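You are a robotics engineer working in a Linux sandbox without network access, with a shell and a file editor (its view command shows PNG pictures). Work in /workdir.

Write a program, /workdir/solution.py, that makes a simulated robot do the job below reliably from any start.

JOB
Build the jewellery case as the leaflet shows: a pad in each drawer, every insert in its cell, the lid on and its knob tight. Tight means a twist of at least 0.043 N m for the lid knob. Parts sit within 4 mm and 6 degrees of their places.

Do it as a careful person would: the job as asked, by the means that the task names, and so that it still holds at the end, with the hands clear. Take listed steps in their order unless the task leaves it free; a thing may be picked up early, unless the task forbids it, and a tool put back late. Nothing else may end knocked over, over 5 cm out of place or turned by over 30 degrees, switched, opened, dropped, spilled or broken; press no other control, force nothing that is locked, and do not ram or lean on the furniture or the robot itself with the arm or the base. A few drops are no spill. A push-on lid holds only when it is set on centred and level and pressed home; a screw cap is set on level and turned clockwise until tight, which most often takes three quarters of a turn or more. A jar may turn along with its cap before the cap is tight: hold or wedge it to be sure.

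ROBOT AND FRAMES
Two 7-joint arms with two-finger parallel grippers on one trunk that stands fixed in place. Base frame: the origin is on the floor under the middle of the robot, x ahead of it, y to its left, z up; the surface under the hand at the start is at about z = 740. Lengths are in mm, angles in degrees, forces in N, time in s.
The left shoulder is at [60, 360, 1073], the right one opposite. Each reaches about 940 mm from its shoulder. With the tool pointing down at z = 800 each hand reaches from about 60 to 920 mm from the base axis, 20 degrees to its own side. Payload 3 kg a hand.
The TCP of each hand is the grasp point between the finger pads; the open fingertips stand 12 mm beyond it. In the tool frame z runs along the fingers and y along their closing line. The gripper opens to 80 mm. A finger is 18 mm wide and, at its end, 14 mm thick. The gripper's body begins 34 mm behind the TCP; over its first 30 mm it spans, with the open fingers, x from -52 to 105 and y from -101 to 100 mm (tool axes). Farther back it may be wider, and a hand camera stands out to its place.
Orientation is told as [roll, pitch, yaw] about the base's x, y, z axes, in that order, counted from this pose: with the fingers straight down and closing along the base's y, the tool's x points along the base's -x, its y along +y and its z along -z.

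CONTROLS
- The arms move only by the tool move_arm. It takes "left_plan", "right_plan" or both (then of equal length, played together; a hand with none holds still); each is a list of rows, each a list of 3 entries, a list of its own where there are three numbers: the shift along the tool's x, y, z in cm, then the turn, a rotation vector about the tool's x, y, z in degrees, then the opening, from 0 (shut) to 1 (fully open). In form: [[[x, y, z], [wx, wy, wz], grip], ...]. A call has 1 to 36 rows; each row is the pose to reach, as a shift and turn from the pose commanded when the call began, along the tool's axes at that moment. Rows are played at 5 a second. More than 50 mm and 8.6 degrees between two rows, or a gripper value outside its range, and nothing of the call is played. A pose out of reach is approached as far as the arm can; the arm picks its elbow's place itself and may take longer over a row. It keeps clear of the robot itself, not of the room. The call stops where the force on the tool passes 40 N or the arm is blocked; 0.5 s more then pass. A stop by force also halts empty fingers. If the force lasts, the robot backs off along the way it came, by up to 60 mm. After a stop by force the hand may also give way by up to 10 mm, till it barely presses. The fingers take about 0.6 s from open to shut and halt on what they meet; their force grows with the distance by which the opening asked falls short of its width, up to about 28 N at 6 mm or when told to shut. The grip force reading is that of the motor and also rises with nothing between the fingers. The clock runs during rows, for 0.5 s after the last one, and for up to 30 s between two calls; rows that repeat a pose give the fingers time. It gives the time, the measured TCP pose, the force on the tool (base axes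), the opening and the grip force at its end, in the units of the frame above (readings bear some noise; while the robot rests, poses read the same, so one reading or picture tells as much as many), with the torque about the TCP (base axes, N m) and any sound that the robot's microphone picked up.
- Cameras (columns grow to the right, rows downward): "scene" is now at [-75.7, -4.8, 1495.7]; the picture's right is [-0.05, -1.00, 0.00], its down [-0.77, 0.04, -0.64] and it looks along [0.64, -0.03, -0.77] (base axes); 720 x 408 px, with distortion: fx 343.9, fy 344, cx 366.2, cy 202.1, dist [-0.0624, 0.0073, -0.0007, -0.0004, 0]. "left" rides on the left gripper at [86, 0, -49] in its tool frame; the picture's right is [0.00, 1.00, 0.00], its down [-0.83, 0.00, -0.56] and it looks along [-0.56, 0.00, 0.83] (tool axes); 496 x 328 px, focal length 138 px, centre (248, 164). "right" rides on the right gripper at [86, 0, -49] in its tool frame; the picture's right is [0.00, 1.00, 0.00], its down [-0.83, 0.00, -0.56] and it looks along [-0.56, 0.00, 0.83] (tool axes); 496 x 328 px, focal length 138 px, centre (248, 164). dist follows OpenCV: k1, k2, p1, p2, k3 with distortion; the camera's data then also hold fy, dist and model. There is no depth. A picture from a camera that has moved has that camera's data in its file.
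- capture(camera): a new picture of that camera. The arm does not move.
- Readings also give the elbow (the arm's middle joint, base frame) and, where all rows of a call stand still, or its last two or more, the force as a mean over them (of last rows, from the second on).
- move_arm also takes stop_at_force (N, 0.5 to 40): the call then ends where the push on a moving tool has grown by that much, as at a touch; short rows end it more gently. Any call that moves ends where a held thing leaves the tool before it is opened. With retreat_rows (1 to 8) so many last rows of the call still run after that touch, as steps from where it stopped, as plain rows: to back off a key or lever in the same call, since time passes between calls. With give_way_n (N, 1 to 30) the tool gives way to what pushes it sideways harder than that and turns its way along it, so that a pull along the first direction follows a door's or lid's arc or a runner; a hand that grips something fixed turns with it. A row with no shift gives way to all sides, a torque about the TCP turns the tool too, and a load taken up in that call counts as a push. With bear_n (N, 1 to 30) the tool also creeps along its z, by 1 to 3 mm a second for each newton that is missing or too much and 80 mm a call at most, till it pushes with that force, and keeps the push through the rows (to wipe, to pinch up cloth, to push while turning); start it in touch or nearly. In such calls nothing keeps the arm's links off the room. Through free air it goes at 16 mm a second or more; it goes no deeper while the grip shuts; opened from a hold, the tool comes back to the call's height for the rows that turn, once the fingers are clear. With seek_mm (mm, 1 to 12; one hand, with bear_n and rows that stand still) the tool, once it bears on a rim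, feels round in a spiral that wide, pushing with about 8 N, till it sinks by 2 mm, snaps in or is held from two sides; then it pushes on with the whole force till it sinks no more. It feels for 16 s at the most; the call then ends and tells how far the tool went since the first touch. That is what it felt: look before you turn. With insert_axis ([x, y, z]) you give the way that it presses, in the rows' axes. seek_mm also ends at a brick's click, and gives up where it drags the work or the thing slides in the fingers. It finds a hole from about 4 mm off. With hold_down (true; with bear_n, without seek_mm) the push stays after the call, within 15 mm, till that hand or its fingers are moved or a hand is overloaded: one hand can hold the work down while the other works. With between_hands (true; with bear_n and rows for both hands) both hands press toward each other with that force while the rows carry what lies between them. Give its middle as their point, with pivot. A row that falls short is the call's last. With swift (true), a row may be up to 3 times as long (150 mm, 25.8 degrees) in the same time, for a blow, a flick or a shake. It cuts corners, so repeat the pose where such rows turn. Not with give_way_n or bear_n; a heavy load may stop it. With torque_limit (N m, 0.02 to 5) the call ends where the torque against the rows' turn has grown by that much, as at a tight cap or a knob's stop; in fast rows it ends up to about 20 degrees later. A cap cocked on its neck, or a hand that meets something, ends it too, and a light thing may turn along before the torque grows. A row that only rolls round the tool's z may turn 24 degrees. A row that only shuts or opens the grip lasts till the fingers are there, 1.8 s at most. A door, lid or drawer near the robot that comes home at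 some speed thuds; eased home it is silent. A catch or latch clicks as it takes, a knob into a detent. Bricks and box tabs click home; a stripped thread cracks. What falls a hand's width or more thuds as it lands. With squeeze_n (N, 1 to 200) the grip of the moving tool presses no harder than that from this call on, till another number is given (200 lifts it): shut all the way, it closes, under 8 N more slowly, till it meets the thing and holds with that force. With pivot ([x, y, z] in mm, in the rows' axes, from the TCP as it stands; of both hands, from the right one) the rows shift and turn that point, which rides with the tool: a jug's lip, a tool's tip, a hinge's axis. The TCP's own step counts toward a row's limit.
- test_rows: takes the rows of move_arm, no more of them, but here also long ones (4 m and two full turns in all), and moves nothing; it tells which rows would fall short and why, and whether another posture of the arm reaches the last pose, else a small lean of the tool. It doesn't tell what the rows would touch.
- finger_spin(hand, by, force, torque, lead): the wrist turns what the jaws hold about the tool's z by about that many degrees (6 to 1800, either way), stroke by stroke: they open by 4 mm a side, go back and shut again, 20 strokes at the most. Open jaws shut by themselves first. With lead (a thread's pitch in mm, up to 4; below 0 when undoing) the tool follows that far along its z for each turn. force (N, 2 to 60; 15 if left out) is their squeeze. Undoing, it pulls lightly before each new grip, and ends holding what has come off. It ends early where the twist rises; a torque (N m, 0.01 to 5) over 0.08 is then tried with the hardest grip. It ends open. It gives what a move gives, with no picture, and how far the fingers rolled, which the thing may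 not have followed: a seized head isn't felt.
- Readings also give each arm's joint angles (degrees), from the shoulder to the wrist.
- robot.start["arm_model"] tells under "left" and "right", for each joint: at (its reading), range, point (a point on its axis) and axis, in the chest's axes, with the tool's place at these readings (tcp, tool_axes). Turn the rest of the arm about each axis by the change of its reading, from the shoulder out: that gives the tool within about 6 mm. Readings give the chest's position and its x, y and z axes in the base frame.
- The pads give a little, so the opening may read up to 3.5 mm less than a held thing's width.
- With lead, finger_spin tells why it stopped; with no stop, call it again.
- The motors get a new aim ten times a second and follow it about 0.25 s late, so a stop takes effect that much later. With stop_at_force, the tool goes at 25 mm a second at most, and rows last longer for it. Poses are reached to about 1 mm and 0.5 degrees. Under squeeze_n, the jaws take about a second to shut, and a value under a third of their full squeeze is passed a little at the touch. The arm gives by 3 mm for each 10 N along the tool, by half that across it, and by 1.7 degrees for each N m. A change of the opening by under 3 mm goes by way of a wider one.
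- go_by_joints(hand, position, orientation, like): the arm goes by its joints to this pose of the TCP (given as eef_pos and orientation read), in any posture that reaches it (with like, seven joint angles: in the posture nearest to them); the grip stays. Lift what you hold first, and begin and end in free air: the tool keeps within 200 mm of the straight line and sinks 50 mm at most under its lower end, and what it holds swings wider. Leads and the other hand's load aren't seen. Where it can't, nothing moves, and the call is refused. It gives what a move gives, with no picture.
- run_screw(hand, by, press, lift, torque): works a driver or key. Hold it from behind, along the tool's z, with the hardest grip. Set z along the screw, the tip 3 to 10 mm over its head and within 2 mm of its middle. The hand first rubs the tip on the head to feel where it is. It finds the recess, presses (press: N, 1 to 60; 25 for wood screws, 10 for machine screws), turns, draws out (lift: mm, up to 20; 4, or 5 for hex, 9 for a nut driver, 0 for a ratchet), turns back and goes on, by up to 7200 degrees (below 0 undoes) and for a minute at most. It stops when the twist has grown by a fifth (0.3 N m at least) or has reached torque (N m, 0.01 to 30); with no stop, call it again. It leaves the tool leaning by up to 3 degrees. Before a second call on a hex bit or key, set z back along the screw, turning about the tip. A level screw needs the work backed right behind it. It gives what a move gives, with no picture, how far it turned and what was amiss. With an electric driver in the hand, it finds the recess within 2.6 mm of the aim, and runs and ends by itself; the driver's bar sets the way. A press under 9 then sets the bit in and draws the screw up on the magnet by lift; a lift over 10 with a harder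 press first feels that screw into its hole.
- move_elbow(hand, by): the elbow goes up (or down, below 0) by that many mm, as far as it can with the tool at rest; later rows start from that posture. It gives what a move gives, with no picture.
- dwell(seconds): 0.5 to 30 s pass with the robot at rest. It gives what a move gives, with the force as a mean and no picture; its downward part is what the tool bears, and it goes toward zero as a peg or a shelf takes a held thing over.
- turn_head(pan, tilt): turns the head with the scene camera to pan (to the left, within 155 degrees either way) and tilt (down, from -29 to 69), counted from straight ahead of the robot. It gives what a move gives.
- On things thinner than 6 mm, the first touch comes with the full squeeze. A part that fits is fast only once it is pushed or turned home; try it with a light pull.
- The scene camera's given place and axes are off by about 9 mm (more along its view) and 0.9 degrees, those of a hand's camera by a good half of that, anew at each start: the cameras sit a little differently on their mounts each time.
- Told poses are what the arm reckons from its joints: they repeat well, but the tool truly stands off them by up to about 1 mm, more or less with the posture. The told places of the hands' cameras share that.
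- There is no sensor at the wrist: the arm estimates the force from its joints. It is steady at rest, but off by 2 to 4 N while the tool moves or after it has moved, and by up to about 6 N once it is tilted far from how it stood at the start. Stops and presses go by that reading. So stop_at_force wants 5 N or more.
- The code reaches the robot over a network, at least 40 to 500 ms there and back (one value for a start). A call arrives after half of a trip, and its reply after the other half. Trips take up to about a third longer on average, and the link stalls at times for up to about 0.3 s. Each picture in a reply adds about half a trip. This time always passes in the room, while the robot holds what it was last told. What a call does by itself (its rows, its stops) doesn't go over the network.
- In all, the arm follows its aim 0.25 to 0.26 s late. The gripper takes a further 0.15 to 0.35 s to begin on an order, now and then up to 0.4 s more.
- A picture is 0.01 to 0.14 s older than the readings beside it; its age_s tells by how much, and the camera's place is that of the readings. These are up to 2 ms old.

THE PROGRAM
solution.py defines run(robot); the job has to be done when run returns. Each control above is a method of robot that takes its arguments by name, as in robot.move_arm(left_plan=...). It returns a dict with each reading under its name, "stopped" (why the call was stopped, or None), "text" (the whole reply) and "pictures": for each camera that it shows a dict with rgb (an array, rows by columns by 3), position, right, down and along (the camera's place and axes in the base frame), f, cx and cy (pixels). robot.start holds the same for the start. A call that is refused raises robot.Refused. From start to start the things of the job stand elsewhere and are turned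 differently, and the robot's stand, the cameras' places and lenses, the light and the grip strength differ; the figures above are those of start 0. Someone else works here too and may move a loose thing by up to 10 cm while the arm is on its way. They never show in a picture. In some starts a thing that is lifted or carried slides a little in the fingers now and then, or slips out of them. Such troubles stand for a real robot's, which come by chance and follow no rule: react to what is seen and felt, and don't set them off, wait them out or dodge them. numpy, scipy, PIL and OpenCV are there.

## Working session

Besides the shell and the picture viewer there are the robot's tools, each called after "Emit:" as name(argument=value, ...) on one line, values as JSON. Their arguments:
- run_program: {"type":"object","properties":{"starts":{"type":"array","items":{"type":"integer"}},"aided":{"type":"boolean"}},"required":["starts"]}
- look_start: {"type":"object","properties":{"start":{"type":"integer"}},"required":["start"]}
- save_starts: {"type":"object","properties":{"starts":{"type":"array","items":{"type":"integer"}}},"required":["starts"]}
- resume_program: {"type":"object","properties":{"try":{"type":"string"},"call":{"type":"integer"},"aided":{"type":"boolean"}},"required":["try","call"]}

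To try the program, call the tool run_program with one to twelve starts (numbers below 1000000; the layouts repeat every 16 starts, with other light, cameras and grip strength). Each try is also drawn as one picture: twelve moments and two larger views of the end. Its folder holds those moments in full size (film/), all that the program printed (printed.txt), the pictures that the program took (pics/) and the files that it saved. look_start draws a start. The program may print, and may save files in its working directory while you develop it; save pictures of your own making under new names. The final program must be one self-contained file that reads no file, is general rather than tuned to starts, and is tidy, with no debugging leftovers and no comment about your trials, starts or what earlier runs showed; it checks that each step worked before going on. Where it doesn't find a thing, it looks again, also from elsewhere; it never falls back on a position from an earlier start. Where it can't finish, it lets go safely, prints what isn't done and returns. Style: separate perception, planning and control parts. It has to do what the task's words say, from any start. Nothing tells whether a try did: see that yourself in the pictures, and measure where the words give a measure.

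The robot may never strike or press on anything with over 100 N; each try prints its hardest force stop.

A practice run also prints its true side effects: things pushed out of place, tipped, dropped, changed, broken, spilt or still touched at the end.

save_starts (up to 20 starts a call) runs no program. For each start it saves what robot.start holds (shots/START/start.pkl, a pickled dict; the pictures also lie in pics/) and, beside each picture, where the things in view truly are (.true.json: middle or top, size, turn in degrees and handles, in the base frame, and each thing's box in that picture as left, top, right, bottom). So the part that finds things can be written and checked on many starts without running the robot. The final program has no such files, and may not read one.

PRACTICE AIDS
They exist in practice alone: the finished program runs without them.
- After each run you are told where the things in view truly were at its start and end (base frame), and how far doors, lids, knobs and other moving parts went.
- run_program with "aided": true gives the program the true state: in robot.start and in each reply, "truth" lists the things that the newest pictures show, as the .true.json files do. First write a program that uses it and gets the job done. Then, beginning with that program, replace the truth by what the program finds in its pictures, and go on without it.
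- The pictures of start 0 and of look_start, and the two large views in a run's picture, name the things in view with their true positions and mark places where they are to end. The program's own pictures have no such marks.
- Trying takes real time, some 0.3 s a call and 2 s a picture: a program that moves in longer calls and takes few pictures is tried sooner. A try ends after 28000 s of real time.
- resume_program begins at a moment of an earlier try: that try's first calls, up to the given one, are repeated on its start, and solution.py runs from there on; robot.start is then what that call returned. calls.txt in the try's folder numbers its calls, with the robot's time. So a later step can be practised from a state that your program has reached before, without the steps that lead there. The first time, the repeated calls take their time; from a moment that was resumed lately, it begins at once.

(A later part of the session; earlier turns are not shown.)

View /workdir/tmp/o.png

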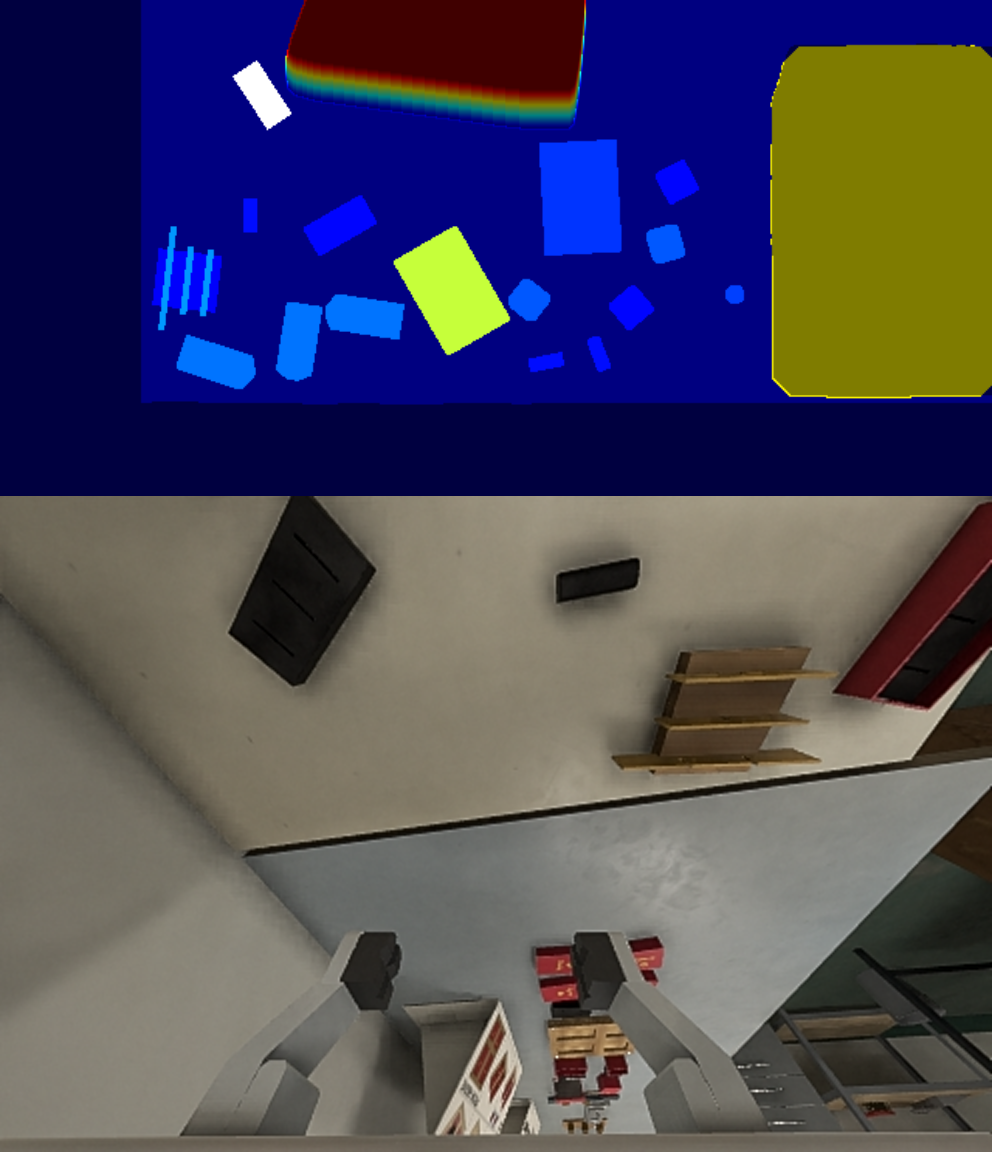

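```bash
cd /workdir && wc -l src/*.py dev/*.py && cat src/42_plan.py
```

```text
   146 src/10_geometry.py
   134 src/20_models.py
   270 src/30_vision.py
   261 src/35_find.py
   291 src/36_fallen.py
   131 src/38_bench.py
    72 src/40_reach.py
   631 src/42_plan.py
   168 src/50_arm.py
   280 src/60_build.py
   375 src/70_job.py
    56 dev/base.py
    35 dev/data.py
    92 dev/debug.py
    21 dev/e1.py
    40 dev/e2.py
    18 dev/e3.py
    20 dev/e4.py
    18 dev/e5.py
     6 dev/e6.py
    23 dev/e7.py
     2 dev/e8.py
    21 dev/force.py
    61 dev/lib.py
    47 dev/m0.py
    76 dev/meas.py
    18 dev/raw1.py
    22 dev/raw2.py
    10 dev/s2.py
    22 dev/vis.py
    26 dev/x1.py
    13 dev/x2.py
  3406 total


def lattice(xs, ys, z, pitch=7.0):
    x, y = (np.linspace(low, high, int(np.ceil((high - low) / pitch)) + 1) for low, high in (xs, ys))
    return np.array(list(itertools.product(x, y, [z])))


BODY_POINTS = np.concatenate([
    lattice((-23, 23), (-101, 101), -34), lattice((-33, 33), (-103, 103), -65, 12),
    lattice((-54, -23), (-20, 20), -42), lattice((23, 70), (-8, 8), -62), lattice((70, 110), (-24, 24), -44),
    lattice((-50, 50), (-100, 100), -110, 25), lattice((-60, 60), (-60, 60), -200, 40)])
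FINGER_POINTS = np.concatenate([lattice((-9, 9), (0, 14), TIP, 4), lattice((-10, 10), (14, 19), -8), lattice((-11, 11), (19, 27), -24)])
PAD_POINTS = np.array(list(itertools.product((-7, -3, 3, 7), [0], TIP - np.array([1, 4, 8, 13]))))


def hand_points(opening):
    """Points on the underside of the gripper, in the tool frame."""
    finger = FINGER_POINTS + (0, opening / 2, 0)
    return np.concatenate([BODY_POINTS, finger, finger * (1, -1, 1)])


def base_points(shape):
    low, high = shape.vertices.min(axis=0), shape.vertices.max(axis=0)
    return lattice((low[0], high[0]), (low[1], high[1]), 0, 12)


def outline_points(shape):
    return np.concatenate([base_points(shape), base_points(shape) + shape.height * UP])


def apart(a, b):
    """The gap between two things, seen from above."""
    return cdist(*(apply(thing.pose, outline_points(thing.shape))[:, :2] for thing in (a, b))).min()


class Space:
    """How high the table is covered, leaving out some things and those that ride on them.

    Round a given spot it is told finely, with the hollows of the things; else things count as solid blocks."""

    def __init__(self, bench, without=(), spot=None):
        self.grid = WHOLE_TABLE if spot is None else Grid(spot[:2] - 300, spot[:2] + 300, 1.25)
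        things = bench.without(without).things
        bodies = [apply(thing.pose, body.vertices) for thing in things for body in ([thing.shape] if spot is None else thing.shape.solids)]
        heights = relief(bodies, self.grid, bench.ground)
        self.tight, self.wide = (cv2.dilate(heights, np.ones((size, size), np.uint8)) for size in (3, 9))

    def clearance(self, points):
        """The least height of the points over what lies under or beside them."""
        return (points[:, 2] - self.wide[self.grid.cells(points)]).min()

    def cost(self, points, least=1.4):
        cells = self.grid.cells(points)
        if (points[:, 2] - self.tight[cells]).min() < least:
            return np.inf
        return float((points[:, 2] - self.wide[cells]).min() < least)


class Grasp:
    """A way to hold a part: the fingertips at a spot of its frame, closing across the given width.

    With a skew the open fingers come down turned by that angle, and the part turns to them as they shut.
    For a part that isn't upright, the spot and the angles are told in another frame on it."""

    def __init__(self, spot, yaw, width, pitch=0.0, skew=0.0, cost=0.0, frame=np.eye(4)):
        x, y, self.tips = self.spot = np.array(spot, float)
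        lean, twist = np.radians([abs(pitch), abs(skew)])
        self.pose = frame @ tool_pose((x, y, self.tips + 9 * np.sin(lean) + 5 * np.cos(lean)), yaw, pitch) @ shift(z=5 - TIP)
        self.width, self.skew = width, turn(z=skew)
        self.opening = min((width + 18 * np.sin(twist)) / np.cos(twist) + 11, FULL_OPENING)
        self.cost = cost + abs(pitch) / 20 + abs(skew) / 12
        self.points = hand_points(self.opening)

    def on(self, thing):
        """The tool's pose when the fingers shut on the thing."""
        return thing.pose @ self.skew @ self.pose


def block_grasps(shape, tips, **options):
    return [Grasp((0, 0, tips), yaw, shape.size[1 - yaw // 90 % 2], **options) for yaw in (0, 90, 180, 270)]


def fitting_grasps(shape):
    """The grasps with which a part can be put in its place."""
    if shape is PAD:
        return [Grasp((0, y, 6), yaw, shape.size[0], cost=abs(y) / 20) for y in (0, -15, 15) for yaw in (90, 270)]
    if shape is DRAWER:
        return [Grasp((0, -2, 16), 90, DRAWER_SIZE[0], pitch=-8)]
    if shape is LONG_DIVIDER:
        return [Grasp((0, 0, 12.5), yaw, 2.4) for yaw in (0, 180)]
    if shape is SHORT_DIVIDER:
        return [Grasp((x, 0, 12.5), yaw, 2.4) for x in (-20, 20) for yaw in (0, 180)]
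    if shape is ROLL:
        return [Grasp((0, 0, 6), yaw, shape.size[0]) for yaw in (90, 270)]
    if shape in (STUD_PAD, PILLOW):
        return block_grasps(shape, 6 + (shape is PILLOW))
    if shape is LID:
        return [Grasp((0, 0, 13.6), yaw, 5, cost=0.5 * bool(yaw % 180)) for yaw in range(0, 360, 30)]
    if shape is KNOB:
        return [Grasp((0, 0, 6), yaw, 23.2) for yaw in range(0, 360, 30)]
    return []


def moving_grasps(shape):
    """The grasps with which a part can be moved on the table."""
    grasps = []
    for pitch in (0, 15, -15, 30, -30):
        if shape is CASE:
            grasps += [Grasp((x, side * (CASE_SIZE[1] / 2 - 3), 45), yaw, 6, pitch, cost=abs(x) / 10)
                       for x in (0, -12, 12) for side in (-1, 1) for yaw in (0, 180)]
        elif shape in (PAD, DRAWER):
            grasps += [Grasp((0, y, shape.height / 4), yaw, shape.size[0], pitch, cost=abs(y) / 25)
                       for y in (0, -20, 20, -38, 38) for yaw in (90, 270)]
            if shape is DRAWER:
                grasps += [Grasp((0, DRAWER_SIZE[1] / 2 - 0.9, 19), yaw, 1.8, pitch, cost=2) for yaw in (0, 180)]
        elif shape is ROLL:
            grasps += block_grasps(shape, 3, pitch=pitch)
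            grasps += [Grasp((0, 0, 3), yaw, shape.size[1], pitch, skew) for yaw in (0, 180) for skew in (-45, -30, -15, 15, 30, 45)]
        elif shape in (STUD_PAD, PILLOW):
            grasps += [grasp for skew in (0, -20, 20) for grasp in block_grasps(shape, shape.height / 4, pitch=pitch, skew=skew)]
        elif shape is KNOB:
            grasps += [Grasp((0, 0, 6), yaw, 23.2, pitch) for yaw in range(0, 360, 20)]
        elif shape is LID and abs(pitch) < 20:
            grasps += [Grasp((0, 0, 13.6), yaw, 5, pitch, cost=abs(pitch) / 10) for yaw in range(0, 360, 30)]
    return grasps


def shoves(shape):
    """The fingertips just off the middle of a part's sides, from where they can push it over the table.

    They are shut for a small part, and spread along the wall for the case."""
    if shape is CASE:
        return [Grasp(apply(turn(z=side), (CASE_SIZE[side // 90 % 2] / 2 + 16, 0, tips)), side + yaw, 69)
                for side in (0, 90, 180, 270) for yaw in (0, 180) for tips in (44, 54)]
    grasps = []
    for side, yaw, pitch in itertools.product((0, 90, 180, 270), (0, 90, 180, 270), (0, 15, -15, 30, -30)):
        fingers = 16 if yaw % 180 else 9 + shape.height * np.tan(np.radians(abs(pitch)))
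        x, y, _ = apply(turn(z=side), (shape.size[side // 90 % 2] / 2 + fingers + 5, 0, 0))
        grasps.append(Grasp((x, y, min(4, shape.height / 4)), side + yaw, 0, pitch))
    return grasps if shape in (PAD, ROLL, STUD_PAD, PILLOW) else []


def level_frame(thing, across):
    """The frame at a thing's middle, told in the thing's own, whose y is that direction and whose x is level."""
    ahead = np.cross(across, UP) / np.linalg.norm(np.cross(across, UP))
    return inverse(thing.pose) @ make_pose(thing.centre, np.c_[ahead, across, np.cross(ahead, across)])


def loose_grasps(thing):
    """The grasps for a thing that may lie any way up: across each of its narrow axes that is about level."""
    shape, grasps = thing.shape, []
    if shape in (CASE, LID):
        return MOVING_GRASPS[shape]
    outline, planes = outline_points(shape), Solid(shape.vertices, shape.colour).planes
    for axis, sign in itertools.product(range(3), (-1, 1)):
        width = shape.size[axis]
        if width > 62 or abs(thing.pose[2, axis]) > 0.55:
            continue
        frame, pads = level_frame(thing, sign * thing.pose[:3, axis]), PAD_POINTS + (0, max(width / 2 - 1.5, 0), 0)
        length, _, height = np.ptp(apply(inverse(frame), shape.vertices), axis=0)
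        heights = np.arange(least_clearance(shape) + 0.6, height, max(1.5, height / 12)) - height / 2
        for x, tips, pitch in itertools.product(np.array((0, -0.2, 0.2, -0.35, 0.35)) * length, heights, PITCHES):
            grasp = Grasp((x, 0, tips), 0, width, pitch, frame=frame)
            hold = (apply(grasp.pose, pads) @ planes[:, :3].T + planes[:, 3] < 0).all(axis=1).mean()
            ahead, _, deep = apply(inverse(grasp.pose), outline).T
            if hold >= 0.25 and not ((deep < -30) & (ahead > -58)).any():
                grasp.cost = abs(pitch) / 100 + abs(x) / 40 + 1.5 * (1 - hold)
                grasps.append(grasp)
    return grasps


def turns_to_go(shape, pose):
    """How many quarter turns it takes to get a shape upright from a level pose."""
    if shape in DIVIDERS:
        return 0 if pose[2, 2] > 0.7 else 1 if abs(pose[2, 1]) > 0.7 else np.inf
    return 0 if shape in (PAD, PILLOW) and pose[2, 2] < -0.7 else round(tilt_of(pose) / 90)


def landing(shape, grasp):
    """The best way to let a shape go over the table: its cost, the pose then, and the pose in which it comes to rest.

    Where the hand can't lean far enough, the shape is set on an edge from which it tips the rest of the way."""
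    best = (np.inf, None, None)
    for angles in ((0, 0), (90, 0), (-90, 0), (0, 90), (0, -90), (180, 0)):
        rest = resting(shape, turn(*angles) @ shift(*-shape.middle))
        centre = make_pose(apply(rest, shape.middle))
        cost = 4 * turns_to_go(shape, rest) + (centre[2, 3] - TABLE_Z) / 25
        axis = np.cross((rest @ grasp.pose)[:3, 2], -UP)
        lean, axis = 180 - tilt_of(rest @ grasp.pose), axis / (np.linalg.norm(axis) + 1e-9)
        for left in np.arange(0, min(lean, 56) + 1, 4) if cost < best[0] else ():
            pose = resting(shape, centre @ turn(*axis * left) @ inverse(centre) @ rest)
            foot = np.abs((turn(*axis * (left * (2 if shape is KNOB else 1.25) + 2)) @ rest)[2, :3]) / shape.size
            if foot.argmax() != np.abs(rest[2, :3]).argmax():
                break
            if lean - left < 62 and apply(pose @ grasp.pose, grasp.points)[:, 2].min() > TABLE_Z + least_clearance(shape):
                best = min(best, (cost + left / 25 + (lean - left) / 100, pose, rest), key=lambda option: option[0])
                break
    return best


def least_clearance(shape):
    """How near the fingertips may come to the table. A flat divider is pinched with them all but on it."""
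    return -0.5 if shape in DIVIDERS else 1.4


SHAPES = (CASE, DRAWER, PAD, LONG_DIVIDER, SHORT_DIVIDER, ROLL, STUD_PAD, PILLOW, LID, KNOB)
FITTING_GRASPS = {shape: fitting_grasps(shape) for shape in SHAPES}
MOVING_GRASPS = {shape: moving_grasps(shape) for shape in SHAPES}
SHOVES = {shape: shoves(shape) for shape in SHAPES}
DRAWER_FRONT_GRASP = Grasp((0, -41, 17), 90, DRAWER_SIZE[0], pitch=-8)
PITCHES = (-38, -25, -12, 0, 15, 30, 42, 50, 60)
DROPPED_IN = (PAD, ROLL, STUD_PAD, PILLOW)      # these leave no room for the fingers, which stay over the rim
SQUEEZE = {DRAWER: 9, PILLOW: 6}                # in N; other parts bear the whole grip
SLIDE = {LONG_DIVIDER: 8, SHORT_DIVIDER: 8, KNOB: 14}      # how far a part may have slid down unseen in the fingers
PINCH = 7                                       # in N, for a divider that is held from edge to edge


class Place:
    """Where a part belongs: its seat in a host, and the height of the rim over which it goes in.

    A part that would topple if it rubbed on the wall at its seat goes in that far off it along y."""

    def __init__(self, name, shape, host, seat, rim, off_wall=0.0):
        self.name, self.shape, self.host, self.seat, self.rim, self.off_wall = name, shape, host, seat, rim, off_wall
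        self.part, self.begun = None, None

    def way(self, grasp, seat):
        """The part's poses in the host's frame, from just before it enters to where the fingers let go.

        A drawer goes in with one corner first, is brought against that side of its bay and then turned straight."""
        if self.shape is DRAWER:
            side = -1 if seat[0, 3] > 0 else 1
            corner = shift(side * DRAWER_SIZE[0] / 2, DRAWER_SIZE[1] / 2)
            steps = [(-6, -3, 9), (6.5, -3, 9), (6.5, 1.5, 9), (7, 1.5, 0), (32, 0.7, 0)]
            return [seat @ shift(side * aside, depth - DRAWER_SIZE[1], 1.4) @ corner @ turn(z=side * yaw) @ inverse(corner)
                    for depth, aside, yaw in steps]
        depth = self.rim - seat[2, 3]
        release = raised(seat, depth + 1.2 - grasp.tips if self.shape in DROPPED_IN else 0)
        return [shift(y=self.off_wall) @ pose for pose in (raised(seat, depth + 7 + SLIDE.get(self.shape, 0) / 2), release)]

    @property
    def headroom(self):
        """The height at which the fingertips clear the part even if it has stayed on the rim."""
        return self.host.position[2] + self.rim + self.shape.height + 6

    def approaches(self):
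        """The poses in the host's frame round a drawer's threshold, at which the hand has to be able to take it."""
        offsets = [(-5, 16), (5, 16), (0, 45)] * (self.shape is DRAWER)
        return [shift(x, -DRAWER_SIZE[1] - y, -BAY_FLOOR) @ self.seat for x, y in offsets]

    def drawn(self, out):
        """The seat of a drawer that stands out of its bay by so much. Past its middle, its front sinks to the table."""
        sill = shift(0, -CASE_SIZE[1] / 2, BAY_FLOOR)
        slope = np.degrees(np.arcsin(BAY_FLOOR / out)) if out > DRAWER_SIZE[1] / 2 + 2 else 0
        return sill @ turn(x=slope) @ inverse(sill) @ shift(y=-out) @ self.seat

    def stands_out(self, pose):
        """By how much a drawer at that pose stands out of the bay."""
        return (self.seat - inverse(self.host.pose) @ pose)[1, 3]

    def threshold(self):
        """Where a drawer stands on the table in front of its bay."""
        return self.host.pose @ shift(0, -DRAWER_SIZE[1] - 16, -BAY_FLOOR) @ self.seat

    def is_ready_for(self, thing):
        return self.shape is not DRAWER or (np.abs(to_vector(shift(y=-6) @ inverse(self.threshold()) @ thing.pose)) < (8, 26, 2, 3, 3, 12)).all()

    def seat_of(self, thing):
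        """The seat in or just over which a fallen part lies, or None."""
        pose = inverse(self.host.pose) @ thing.pose
        if self.shape is DRAWER:
< truncated lines 306-441 >
...d.arm.reach.distance(spot[1:3]) < 660)
        for _, x, y, yaw in itertools.islice(near, 2500) if pose is not None else ():
            plan = self.put_down([held._replace(cost=0)], standing(x, y, 0, yaw) @ pose, space)
            if plan and plan.cost < 0.4:
                return plan, standing(x, y, 0, yaw) @ rest
        return None

    def turn_over(self, thing, reserved):
        """The same for a fallen thing that has yet to be picked up, or None."""
        space, options = Space(self.bench, [thing], thing.centre), []
        for pick in self.picks(thing, loose_grasps(thing), space):
            tool = pick.grasp.on(thing)
            if all(self.pose_cost(pick.arm, make_pose(back * way_up(tool)) @ tool, pick.grasp, space) < np.inf for back in (12, 25, 40)):
                options.append(pick._replace(cost=pick.cost + landing(thing.shape, pick.grasp)[0]))
        spots = self.free_spots(thing, reserved, 90)
        note("options", len(options), [round(plan.cost, 1) for plan in sorted(options, key=lambda plan: plan.cost)[:3]])
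        ways = (self.set_down(pick, spots) for pick in sorted(options, key=lambda plan: plan.cost)[:20])
        return next(filter(None, ways), None)

    def hand_over(self, divider, place):
        """For a divider that lies flat: one hand's plan to pinch its end and hold it out aslant, and the other's to take it to its place."""
        fine, space, options = Space(self.bench, [divider], divider.centre), Space(self.bench, [divider, place.host]), []
        for end in (-1, 1):
            frame = level_frame(divider, np.cross(divider.pose[:3, 0] * end, UP))
            pinch = Grasp((6 - divider.shape.size[0] / 2, 0, -1.2), 0, divider.shape.height, frame=frame)
            grasp = Grasp((-end * max(0.0, 79 - divider.shape.size[0] / 2), 0, 12.5), 90 - 90 * end, 2.4)
            for give, spot, yaw, lean in itertools.product(self.picks(divider, [pinch], fine), MEETINGS, (-90, 90), (-55, -45, -35, 35, 45, 55)):
                taker, meeting = next(arm for arm in self.arms if arm is not give.arm), standing(*spot, yaw) @ turn(x=lean)
                giving, taking = meeting @ pinch.pose, meeting @ grasp.pose
                if giving[2, 2] < 0 < give.arm.reach.side * (giving - taking)[1, 3]:
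                    cost = give.cost + give.arm.reach.cost(giving) + taker.reach.cost(taking) + (spot[2] - TABLE_Z) / 200
                    take = self.deliver(place, [Plan(cost, taker, divider, grasp, None)], space)
                    options += [(give._replace(goal=meeting), take)] * (take is not None)
        return min(options, key=lambda pair: pair[1].cost, default=None)

    def shove(self, thing, onward):
        """A way to push a thing over the table to where onward() gives the least cost for going on, or None."""
        start, space, plans = thing.pose, Space(self.bench, [thing]), []
        ways, outline = self.picks(thing, SHOVES[thing.shape], space), base_points(thing.shape) + (0, 0, 2)
        for heading in np.array([(1, 0), (-1, 0), (0, 1), (0, -1)]):
            picks = [pick for pick in ways if pick.grasp.spot[:2] @ heading < -1][:8]
            for distance in range(20, 170, 10):
                goal = start @ shift(*heading * distance)
                picks, under = [pick for pick in picks if self.put_down([pick], goal, space)], apply(goal, outline)
                if not picks or space.cost(under) == np.inf or self.bench.ground.room_at(under).min() < 3:
                    break
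                thing.pose, plan = goal @ shift(*heading * -10), self.put_down(picks, goal, space)
                plans.append(plan._replace(cost=plan.cost + onward() + distance / 100))
        thing.pose = start
        return cheapest(plans)

    def shove_free(self, thing):
        """A way to push a part to where it can be picked up, or None."""
        space = Space(self.bench, [thing])
        return self.shove(thing, lambda: cost_of(cheapest(self.picks(thing, MOVING_GRASPS[thing.shape], space))))

    def movable(self, thing):
        return bool(self.picks(thing, MOVING_GRASPS[thing.shape]) or self.shove_free(thing))

    def room_for(self, thing, reserved, places):
        """A way to get a neighbour away that keeps the hand from a thing, the tallest first, or None.

        The case is only pushed, and no farther than its places can still be served."""
        surroundings = Thing(CASE_ROOM, standing(*thing.centre[:2], TABLE_Z, yaw_of(thing.pose)))
        for other in sorted(self.bench.loose(), key=lambda other: -other.shape.height):
            before = apart(other, thing)

            def onward():
                after = apart(other, thing)
                serving = sum(self.serving_cost(place) for place in places if place.host is other and place.shape is not DRAWER)
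                return max(110 - after, 0) / 15 + serving if after > before + 8 else np.inf

            if other is not thing and overlap(other, thing) < 0.6 and before < (100 if other.shape is CASE else 60):
                plan = self.shove(other, onward) if other.shape is CASE else self.move_aside(other, reserved + [surroundings])
                if plan is not None:
                    return plan
        return None

    def room_round(self, spots, yaw, with_lane):
        """How much bare table is left round the case, and round its lane, at each of the spots."""
        corners = list(itertools.product((-80, 0, 80), (85, 0, -160) if with_lane else (50, -50)))
        return self.bench.ground.room_at(spots[:, None] + corners @ turn(z=yaw)[:2, :2].T).min(axis=1)

    def crampedness(self, spots):
        """Grows where an arm has to work folded up. It is stiff then, and touches things hard."""
        return sum((520 - arm.reach.distance(spots)).clip(0) / 20 for arm in self.arms)

    def stands_well(self, case, place):
        """Whether the place can be filled with the case where it is."""
        room = self.room_round(case.position[None, :2], yaw_of(case.pose), True)[0] if place.shape is DRAWER else 1
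        return room > 0 and Planner(self.bench.without(self.in_lane(case, case.pose)), self.arms).serving_cost(place) < np.inf

    def rough_sites(self, case, with_lane):
        """Poses for the case on the bare table, those with the fewest things in the way first."""
        things = [thing for thing in self.bench.things if thing.host is None and thing is not case]
        outlines = [apply(thing.pose, base_points(thing.shape))[:, :2] for thing in things]
        centres = np.array(list(itertools.product(np.arange(360.0, 760, 20), np.arange(-260.0, 261, 20))))
        choices = [(case.position[None, :2], yaw_of(case.pose), 0.0)] + [(centres, yaw, 1.5) for yaw in range(0, 360, 15)]
        sites = []
        for spots, yaw, cost in choices:
            axes = turn(z=yaw)[:2, :2]
            costs = cost + np.where(self.room_round(spots, yaw, with_lane) > 12, 0, np.inf)
            costs = costs + self.crampedness(spots) + sum((arm.reach.distance(spots) - 620).clip(0) / 50 for arm in self.arms)
            for thing, outline in zip(things, outlines):
                local = (outline - spots[:, None]) @ axes
                beside = (np.abs(local) - CASE_SIZE[:2] / 2).max(axis=2).min(axis=1)
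                blocks = (beside < 14) | with_lane & in_lane(local).any(axis=1)
                costs = costs + np.where(blocks, {RACK: np.inf, LID: 2.5}.get(thing.shape, 1.2), 0.3 * (beside < 45))
            sites += [(cost, x, y, yaw) for cost, (x, y) in zip(costs, spots) if cost < np.inf]
        return sorted(sites)

    def in_lane(self, case, site):
        """The loose things that lie where the drawers go in, with the case at that site."""
        return [thing for thing in self.bench.loose()
                if thing is not case and in_lane(apply(inverse(site) @ thing.pose, base_points(thing.shape))).any()]

    def in_the_way(self, case, site):
        """The loose things that lie on a site, or could not be picked up with the case on it."""
        start, blockers = case.pose, []
        case.pose, margin = site, 0 if close(start, site, 5, 4) else 14
        for thing in self.bench.loose():
            local = apply(inverse(site) @ thing.pose, base_points(thing.shape))[:, :2]
            if thing is not case and ((np.abs(local) - CASE_SIZE[:2] / 2).max(axis=1).min() < margin
                                      or not self.picks(thing, FITTING_GRASPS[thing.shape]) and not self.movable(thing)):
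                blockers.append(thing)
        case.pose = start
        return blockers

    def site_cost(self, case, site, places, with_lane):
        """How much work it is to do the places with the case at that site."""
        blockers = set(self.in_the_way(case, site) + self.in_lane(case, site) * with_lane)
        cleared = Planner(self.bench.without(blockers), self.arms)
        cost = sum({LID: 2.5}.get(thing.shape, 1.2) + 20 * (not self.movable(thing)) for thing in blockers)
        cost += self.crampedness(site[:2, 3])
        if not close(case.pose, site, 5, 4):
            move = cleared.put_down(cleared.picks(case, MOVING_GRASPS[CASE]), site, Space(cleared.bench, [case]))
            cost += 1.5 + cost_of(move)
        start, spare = case.pose, [thing for thing in cleared.bench.things if thing.host is None or thing.host.shape is RACK]
        case.pose = site
        for place in places if cost < np.inf else ():
            thing = next((thing for thing in spare if thing.shape is place.shape), None)
            plan = thing and cleared.direct(thing, place)
            spare = [other for other in spare if other is not thing]
            cost += min(plan.cost, 3) / 3 if plan else 6 if place.shape in DIVIDERS else 1.2
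            if place.host is case and (not plan or place.shape is DRAWER):
                cost += cleared.serving_cost(place)
            if cost == np.inf:
                break
        case.pose = start
        return cost

    def site(self, case, places, with_lane):
        """The best pose for the case in which to do the remaining places, or None."""
        tried, best = [], (np.inf, None)
        for _, x, y, yaw in self.rough_sites(case, with_lane):
            if len(tried) >= (14 if best[0] < 20 else 60):
                break
            if all(np.hypot(x - u, y - v) > 45 or abs(wrap(yaw - w)) > 25 for u, v, w in tried):
                tried.append((x, y, yaw))
                site = standing(x, y, TABLE_Z, yaw)
                best = min(best, (self.site_cost(case, site, places, with_lane), site), key=lambda pair: pair[0])
        note("site", len(tried), best[0], None if best[1] is None else (best[1][:2, 3], yaw_of(best[1])))
        return best[1]

    def flight(self, arm, goal):
        """The corners of a way to the goal on which the empty hand clears everything."""
        points, space = hand_points(max(arm.opening, arm.grip)), Space(self.bench)
        level = 14 + max(pose[2, 3] - space.clearance(apply(pose, points)) for pose in [arm.aim] + arm.reach.leg(arm.aim, goal, 15))
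        return [raised(pose, level - pose[2, 3]) for pose in (arm.aim, goal) if pose[2, 3] < level - 0.5] + [goal]

    def carriage(self, arm, goal):
        """Rows that carry a load to the goal without haste, no higher than need be and clear of the table's edge."""
        load, space = arm.load, Space(self.bench, [arm.load])
        under = apply(load.seat, base_points(load.shape))
        points = np.concatenate([hand_points(arm.opening), apply(load.seat, load.shape.vertices), under])
        line = [arm.aim] + arm.reach.leg(arm.aim, goal, 16)
        sideways, count = np.cross((goal - arm.aim)[:3, 3], UP), len(line)

        def bent(bulge):
            return [make_pose(sideways * bulge * np.sin(np.pi * k / (count - 1))) @ pose for k, pose in enumerate(line)]

        def cost(bulge):
            below = np.concatenate([apply(pose, under) for pose in bent(bulge)])
            covered, edge = space.tight[WHOLE_TABLE.cells(below)] > TABLE_Z, self.bench.ground.room_at(below) < 20
            reach = max(arm.reach.cost(pose) for pose in bent(bulge))
            return covered.mean() + 3 * edge.mean() + 0.3 * abs(bulge) + 0.05 * min(reach, 100)

        poses = bent(min((0, 0.12, -0.12, 0.25, -0.25, 0.4, -0.4), key=cost))
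        needs = np.array([pose[2, 3] - space.clearance(apply(pose, points)) + 12 for pose in poses])
        needs[[0, -1]] = np.maximum(needs[[0, -1]], (arm.aim[2, 3], goal[2, 3]))
        levels = (needs - 14 * (np.abs(np.subtract.outer(range(count), range(count))) - 1).clip(0)).max(axis=1)
        poses = [raised(pose, level - pose[2, 3]) for pose, level in zip(poses, levels)]
        return arm.reach.leg(arm.aim, poses[0], 14) + poses + arm.reach.leg(poses[-1], goal, 14)

    def vantages(self, arm, spot, height, top):
        """Poses from which the camera, that high over a spot, sees it from above and from three sides; the hand stays over the top."""
        space, points, poses = Space(self.bench, [arm.tool]), hand_points(FULL_OPENING), []
        middle = arm.reach.wrist_middle + arm.reach.bearing(make_pose(spot))
        sense = np.copysign(1, arm.reach.wrist_turn(arm.aim))
        for turned, slant in ((115, 0.55), (0, 0.15), (0, 0.55), (-115, 0.55)):
            for extra, share in itertools.product((0, -25, 25, -50, 50), (1, 0.6)):
                pose = tool_pose((*spot[:2], max(spot[2] + height - 49, top + 35)), middle + sense * turned + extra)
                pose = pose @ shift(x=share * slant * height - 86)
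                lift = max(0.0, 25 - space.clearance(apply(pose, points)))
                if lift < 70 and arm.reach.cost(raised(pose, lift)) < np.inf:
                    poses.append(raised(pose, lift))
                    break
        return poses

    def lookout(self, arm, tool, top, backs):
        """A pose over the given one, and drawn back from it, from which the camera looks nearly straight down at that spot."""
        level = tool_pose((*tool[:2, 3], max(top + 65, TABLE_Z + 110)), tool_yaw(tool))
        space, points = Space(self.bench, [arm.tool]), hand_points(FULL_OPENING)
        for axes, back in itertools.product((level[:3, :3], tool[:3, :3]), backs):
            look = make_pose((level @ shift(x=-back))[:3, 3], axes)
            lift = max(0.0, 12 - space.clearance(apply(look, points)))
            if lift < 25 and arm.reach.cost(raised(look, lift)) < np.inf:
                break
        return raised(look, lift)

    def pressing_pose(self, arm, thing, spot):
        """The pose in which the shut fingertips touch a spot on a fitted part, or None if the hand can't get down there."""
        space, points = Space(self.bench, [thing.host.host or thing.host]), hand_points(0)
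        poses = (tool_pose(spot + TIP * UP, tool_yaw(arm.aim) + yaw) for yaw in (0, 90, -90))
        return next((pose for pose in poses if arm.reach.cost(pose) + space.cost(apply(raised(pose, -2), points[:len(BODY_POINTS)])) < np.inf), None)
```

```bash
cd /workdir && cat src/20_models.py && cat src/38_bench.py
```

```text
# ========================================================================================== models

TABLE_Z = 740.0
TIP = 12.0              # the fingertips stand this far beyond the TCP
FULL_OPENING = 80.0


class Shape:
    """A kind of part: its solids, its main colour and the turns about z that leave it the same."""

    def __init__(self, name, solids, colour=None, symmetry=(0, 180)):
        self.name, self.solids, self.colour, self.symmetry = name, solids, colour, symmetry
        self.vertices = np.concatenate([solid.vertices for solid in solids])
        self.size = np.ptp(self.vertices, axis=0)
        self.height, self.middle = self.size[2], np.array([0, 0, self.size[2] / 2])
        self.radius = np.linalg.norm(self.vertices[:, :2], axis=1).max()


class Thing:
    """A shape at a pose. A thing with a host (a drawer, the case, a hand) rides with it."""

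    def __init__(self, shape, pose, host=None):
        self.shape, self.host, self.seat = shape, host, pose

    @property
    def pose(self):
        return self.seat if self.host is None else self.host.pose @ self.seat

    @pose.setter
    def pose(self, pose):
        self.seat = pose if self.host is None else inverse(self.host.pose) @ pose

    @property
    def position(self):
        return self.pose[:3, 3]

    @property
    def centre(self):
        return apply(self.pose, self.shape.middle)

    @property
    def carried(self):
        return self.host is not None and (self.host.shape.name == "hand" or self.host.carried)

    def ride(self, host):
        pose = self.pose
        self.host = host
        self.pose = pose

    def rides(self, other):
        return self.host is not None and (self.host is other or self.host.rides(other))


CASE_SIZE = np.array([167.8, 109.8, 68.6])
TRAY_FLOOR, SLOT_X, SLOT_WIDTH = 38.6, 26.5, 4.0
BAY_FLOOR, BAY_PITCH = 3.0, 55.0
DRAWER_SIZE, DRAWER_FLOOR = np.array([50.4, 105.8, 28.8]), 2.0
LID_TOP, STUD_TOP, LID_SKIRT = 12.6, 21.5, 9.6
KNOB_HOME, THREAD_PITCH, THREAD_LENGTH = 13.0, 0.8, 3.1


def case_shape():
    length, width, height = CASE_SIZE
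    x, y, lining = length / 2 - 3, width / 2 - 3, (TRAY_FLOOR, height - 0.9)
    solids = frame((length, width), (2 * x, 2 * y), (0, height), "red") + [box(2 * x, 2 * y, (0, TRAY_FLOOR), "cream")]
    near, far = SLOT_X - SLOT_WIDTH / 2, SLOT_X + SLOT_WIDTH / 2
    for side in (-1, 1):
        for piece in ((-x, -far), (-near, near), (far, x)):
            solids.append(box(piece, sorted((side * y, side * (y - 3))), lining, "cream"))
        for piece in ((3 - y, -SLOT_WIDTH / 2), (SLOT_WIDTH / 2, y - 3)):
            solids.append(box(sorted((side * x, side * (x - 3))), piece, lining, "cream"))
    return Shape("case", solids, "red", (0,))


def drawer_shape():
    width, length, height = DRAWER_SIZE
    inner = (width - 3.5, length - 3.5)
    solids = frame((width, length), inner, (0, height), "red") + [box(*inner, (0, DRAWER_FLOOR), "grey")]
    solids += frame(inner, (inner[0] - 0.4, inner[1] - 0.4), (DRAWER_FLOOR, 16), "grey")
    for profile in ([(3, 0), (3, 6.8)], [(5.9, 6.8), (5.9, 10.7)]):
        handle = turned_body(profile, "wood", 16).vertices
        solids.append(Solid(apply(shift(0, -length / 2, 14.7) @ turn(x=90), handle), "wood"))
    return Shape("drawer", solids, "red", (0,))


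def lid_shape():
    solids = frame((174, 117), (153.4, 96.4), (LID_TOP - 3, LID_TOP), "red")
    solids += frame((174, 117), (169, 112), (0, LID_TOP - 3), "red")
    solids += [turned_body([(7.6, 12.4), (7.6, 13.0)], "wood"),
               turned_body([(2.5, 13.0), (2.5, STUD_TOP - 2), (0.7, STUD_TOP)], "wood", 12)]
    return Shape("lid", solids, "red")


def knob_shape():
    solids = [turned_body([(6.9, 0), (6.9, 10.9)], "wood"),
              turned_body([(10.6, 10.9), (11.6, 11.9), (11.6, 21.9), (10.6, 22.9)], "wood")]
    return Shape("knob", solids, "wood", (0, 90, 180, 270))


def roll_shape():
    arc = [(7.25 * np.cos(a), 12.2 + 4.5 * np.sin(a)) for a in np.linspace(0, np.pi, 9)]
    section = [(-7.25, 0), (7.25, 0)] + arc
    return Shape("ring roll", [Solid([(x, y, z) for x in span(48.1) for y, z in section], "dark")], "dark")


def pillow_shape():
    size, radius = np.array([48.6, 46.3, 25.8]), 7.3
    angles = np.linspace(0, np.pi / 2, 4)
    corner = np.array([(np.cos(e) * np.cos(a), np.cos(e) * np.sin(a), np.sin(e)) for e in angles for a in angles])
    vertices = np.concatenate([(size / 2 - radius + radius * corner) * signs
                               for signs in itertools.product((-1, 1), repeat=3)])
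    return Shape("watch pillow", [Solid(np.unique(vertices.round(4), axis=0) + (0, 0, size[2] / 2), "pillow")], "pillow")


def hand_shape(opening):
    """The fingers and the gripper's body, a little larger than they are, in the tool frame."""
    outline = [(11, -2, 15), (11, 16, 15), (13, -2, -10), (13, 20, -10), (14, -2, -40), (14, 30, -40)]
    fingers = [Solid([(sign * x, side * (opening / 2 + y), z) for sign in (-1, 1) for x, y, z in outline], "hand")
               for side in (-1, 1)]
    return Shape("hand", fingers + [box((-52, 24), 210, (-100, -31), "hand")])


CASE, DRAWER, LID, KNOB = case_shape(), drawer_shape(), lid_shape(), knob_shape()
ROLL, PILLOW = roll_shape(), pillow_shape()
PAD = Shape("drawer pad", [box(45.0, 100.4, (0, 15.7), "dark")], "dark")
STUD_PAD = Shape("stud pad", [box(47.9, 45.7, (0, 15.8), "blue")], "blue")
LONG_DIVIDER = Shape("long divider", [box(160.0, 2.4, (0, 28), "wood")], "wood")
SHORT_DIVIDER = Shape("short divider", [box(102.3, 2.4, (0, 28), "wood")], "wood")
DIVIDERS = (LONG_DIVIDER, SHORT_DIVIDER)
RACK = Shape("rack", [box(84.4, 94.7, (0, 15), "wood")], "wood", (0,))
RACK_SEATS = [(LONG_DIVIDER, shift(0, 32, 5)), (SHORT_DIVIDER, shift(0, 0, 5)), (SHORT_DIVIDER, shift(0, -32, 5))]
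FULL_RACK = Shape("full rack", RACK.solids + [Solid(apply(seat, shape.vertices), "wood") for shape, seat in RACK_SEATS],
                  "wood", (0,))


STOCK = [CASE, FULL_RACK, LID, KNOB] + [DRAWER, PAD, ROLL] * 3 + [STUD_PAD, PILLOW] * 2
LANDMARKS = [CASE, FULL_RACK, LID] + [DRAWER, PAD] * 3 + [STUD_PAD] * 2
LEAST_SUPPORT = collections.defaultdict(lambda: 0.42, {PILLOW: 0.3, ROLL: 0.55})


class Bench:
    """What is known of the table and of the things on it."""

    def __init__(self, things=(), ground=None):
        self.things, self.ground, self.lost = list(things), ground, None
        self.lengthwise = collections.Counter()     # for each pillow, the evidence that its x is the longer side
        self.misses = collections.Counter()         # for a thing and a grasp, how often the fingers came back empty
        self.doubts = collections.Counter()         # for a thing, how often it wasn't where it was taken to be
        self.blocked = collections.deque(maxlen=3)  # where things that were being set down met something unseen

    def without(self, things):
        return Bench([thing for thing in self.things if not any(thing is out or thing.rides(out) for out in things)], self.ground)

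    def take_stock(self, views):
        """Calibrates the cameras and finds all the parts. Returns the shapes that are missing."""
        landmarks = find(LANDMARKS, views, WHOLE_TABLE, least=0.04)
        if len(landmarks) < 3:
            return STOCK
        calibrate([thing for thing in landmarks if thing.shape not in (CASE, FULL_RACK)], views, (6, 4, 2.5))
        self.ground = Ground(views, find(LANDMARKS, views, WHOLE_TABLE))
        self.things = find(STOCK, views, WHOLE_TABLE, self.ground.room > 8)
        calibrate([thing for thing in self.things if thing.shape is not PILLOW], views, (2.5, 1.5))
        missing = list(STOCK)
        for thing in self.things:
            missing.remove(thing.shape)
        for rack in self.all(FULL_RACK):
            rack.shape = RACK
            self.things += [Thing(shape, seat, rack) for shape, seat in RACK_SEATS]
        return missing

    def all(self, shape):
        return [thing for thing in self.things if thing.shape is shape]

    def loose(self):
        return [thing for thing in self.things if thing.host is None and thing.shape is not RACK]

    def near(self, thing, margin=60):
        return [other for other in self.things if other is not thing and np.linalg.norm(
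            other.position[:2] - thing.position[:2]) < other.shape.radius + thing.shape.radius + margin]

    def measure(self, thing, view, freedom, reaches=(5, 3, 2, 1.5), about=np.eye(4)):
        """Corrects a thing's pose from a close view. False, and no change, if the view doesn't show it there."""
        before = thing.pose
        share = fit_pose(thing, [view], np.array(freedom, float), self.near(thing), reaches, about)
        note("measure", thing, share, to_vector(inverse(before @ about) @ thing.pose @ about), view)
        if share < LEAST_SUPPORT[thing.shape]:
            thing.pose = before
        return share >= LEAST_SUPPORT[thing.shape]

    def measure_standing(self, thing, view):
        """The same for a thing that stands on the table."""
        before = thing.pose
        share = fit_standing(thing, [view], self.near(thing), (6, 3, 2, 1.5))
        note("standing", thing, share, to_vector(inverse(before) @ thing.pose), view)
        if share < LEAST_SUPPORT[thing.shape]:
            thing.pose = before
            return False
        if thing.shape is DRAWER:
            face_drawer(thing, [view])
        if thing.shape is PILLOW:
            thing.pose = thing.pose @ turn(z=90 * round((yaw_of(before) - yaw_of(thing.pose)) / 90))
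            self.lengthwise[thing] += np.clip(centre_pillow(thing, view), -3, 3)
            note("lengthwise", self.lengthwise[thing])
            if self.lengthwise[thing] < 0:
                thing.pose, self.lengthwise[thing] = thing.pose @ turn(z=90), -self.lengthwise[thing]
        return True

    def measure_held(self, thing, view):
        """The same for a wide thing in the fingers, which may have slid down or swung between them."""
        seat, corners = thing.seat, thing.shape.vertices
        freedom = (0.05, 0.02, 6, 0.02, 5, 10 if thing.shape is LID else 0.02)
        self.measure(thing, view, freedom, (7, 4, 2.5, 1.5), inverse(seat) @ shift(z=TIP / 2))
        if np.abs(apply(thing.seat, corners) - apply(seat, corners)).max() < 1.5 and thing.shape is not LID:
            thing.seat = seat

    def patch_round(self, thing, spot, radius):
        """The part of the table that a thing can cover if its middle is within the radius of a spot."""
        radius += thing.shape.radius
        grid = Grid(np.maximum(spot[:2] - radius, WHOLE_TABLE.low), np.minimum(spot[:2] + radius, WHOLE_TABLE.high))
        return Patch(grid, self.without([thing]).things, self.ground)

    def stand_at(self, thing, pose, views):
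        """Notes that a thing stands on the table, facing about as before unless the views tell otherwise."""
        thing.host, thing.pose = None, standing(*apply(pose, thing.shape.middle)[:2], TABLE_Z, yaw_of(facing(pose, thing.pose)))
        self.lengthwise[thing] = 0
        if thing.shape is DRAWER:
            face_drawer(thing, views)

    def doubt(self, thing):
        """Notes that a thing wasn't where it was taken to be. Every second time it counts as lost."""
        self.doubts[thing] += 1
        if self.doubts[thing] % 2 == 0:
            self.lost = thing

    def search(self, thing, views):
        """Looks for a thing that isn't where it was. True if it is found standing on the table; a divider won't be."""
        found = [] if thing.shape in DIVIDERS else self.patch_round(thing, thing.position, 160).find(thing.shape, views, 0.15)
        note("search", thing, [t.position for t in found])
        if found:
            self.stand_at(thing, found[0].pose, views)
        return bool(found)

    def search_fallen(self, thing, views, spot, radius):
        """Looks round a spot for a thing that may lie any way up. True if it is found."""
        guesses = [thing.pose] + [rack.pose @ seat for rack in self.all(RACK) for shape, seat in RACK_SEATS if shape is thing.shape
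                                  and not any(other.host is rack and close(other.seat, seat, 8, 360) for other in self.things)]
        patch = self.patch_round(thing, spot, radius)
        if thing.shape is PILLOW:
            pose = PillowSearch(views, patch).result(0.19 if radius > 100 else 0.29)
        else:
            pose = Search(thing.shape, views, patch).result(guesses)
        if pose is not None and stands_on_table(Thing(thing.shape, pose)):
            self.stand_at(thing, pose, views)
        elif pose is not None:
            thing.pose = facing(pose, thing.pose) if thing.shape is CASE else pose
        return pose is not None

    def keep_track(self, view, apart_from):
        """Follows the loose things in a view that have been moved since they were last seen."""
        for thing in self.loose():
            if thing is not apart_from and np.linalg.norm(thing.position[:2] - view.tool[:2, 3]) < 200:
                edges = Edges(view, thing, self.near(thing, 120)).search(3)
                if len(edges.points) > 12 and support([edges], 2.0) < 0.2:
                    self.search(thing, [view])
```

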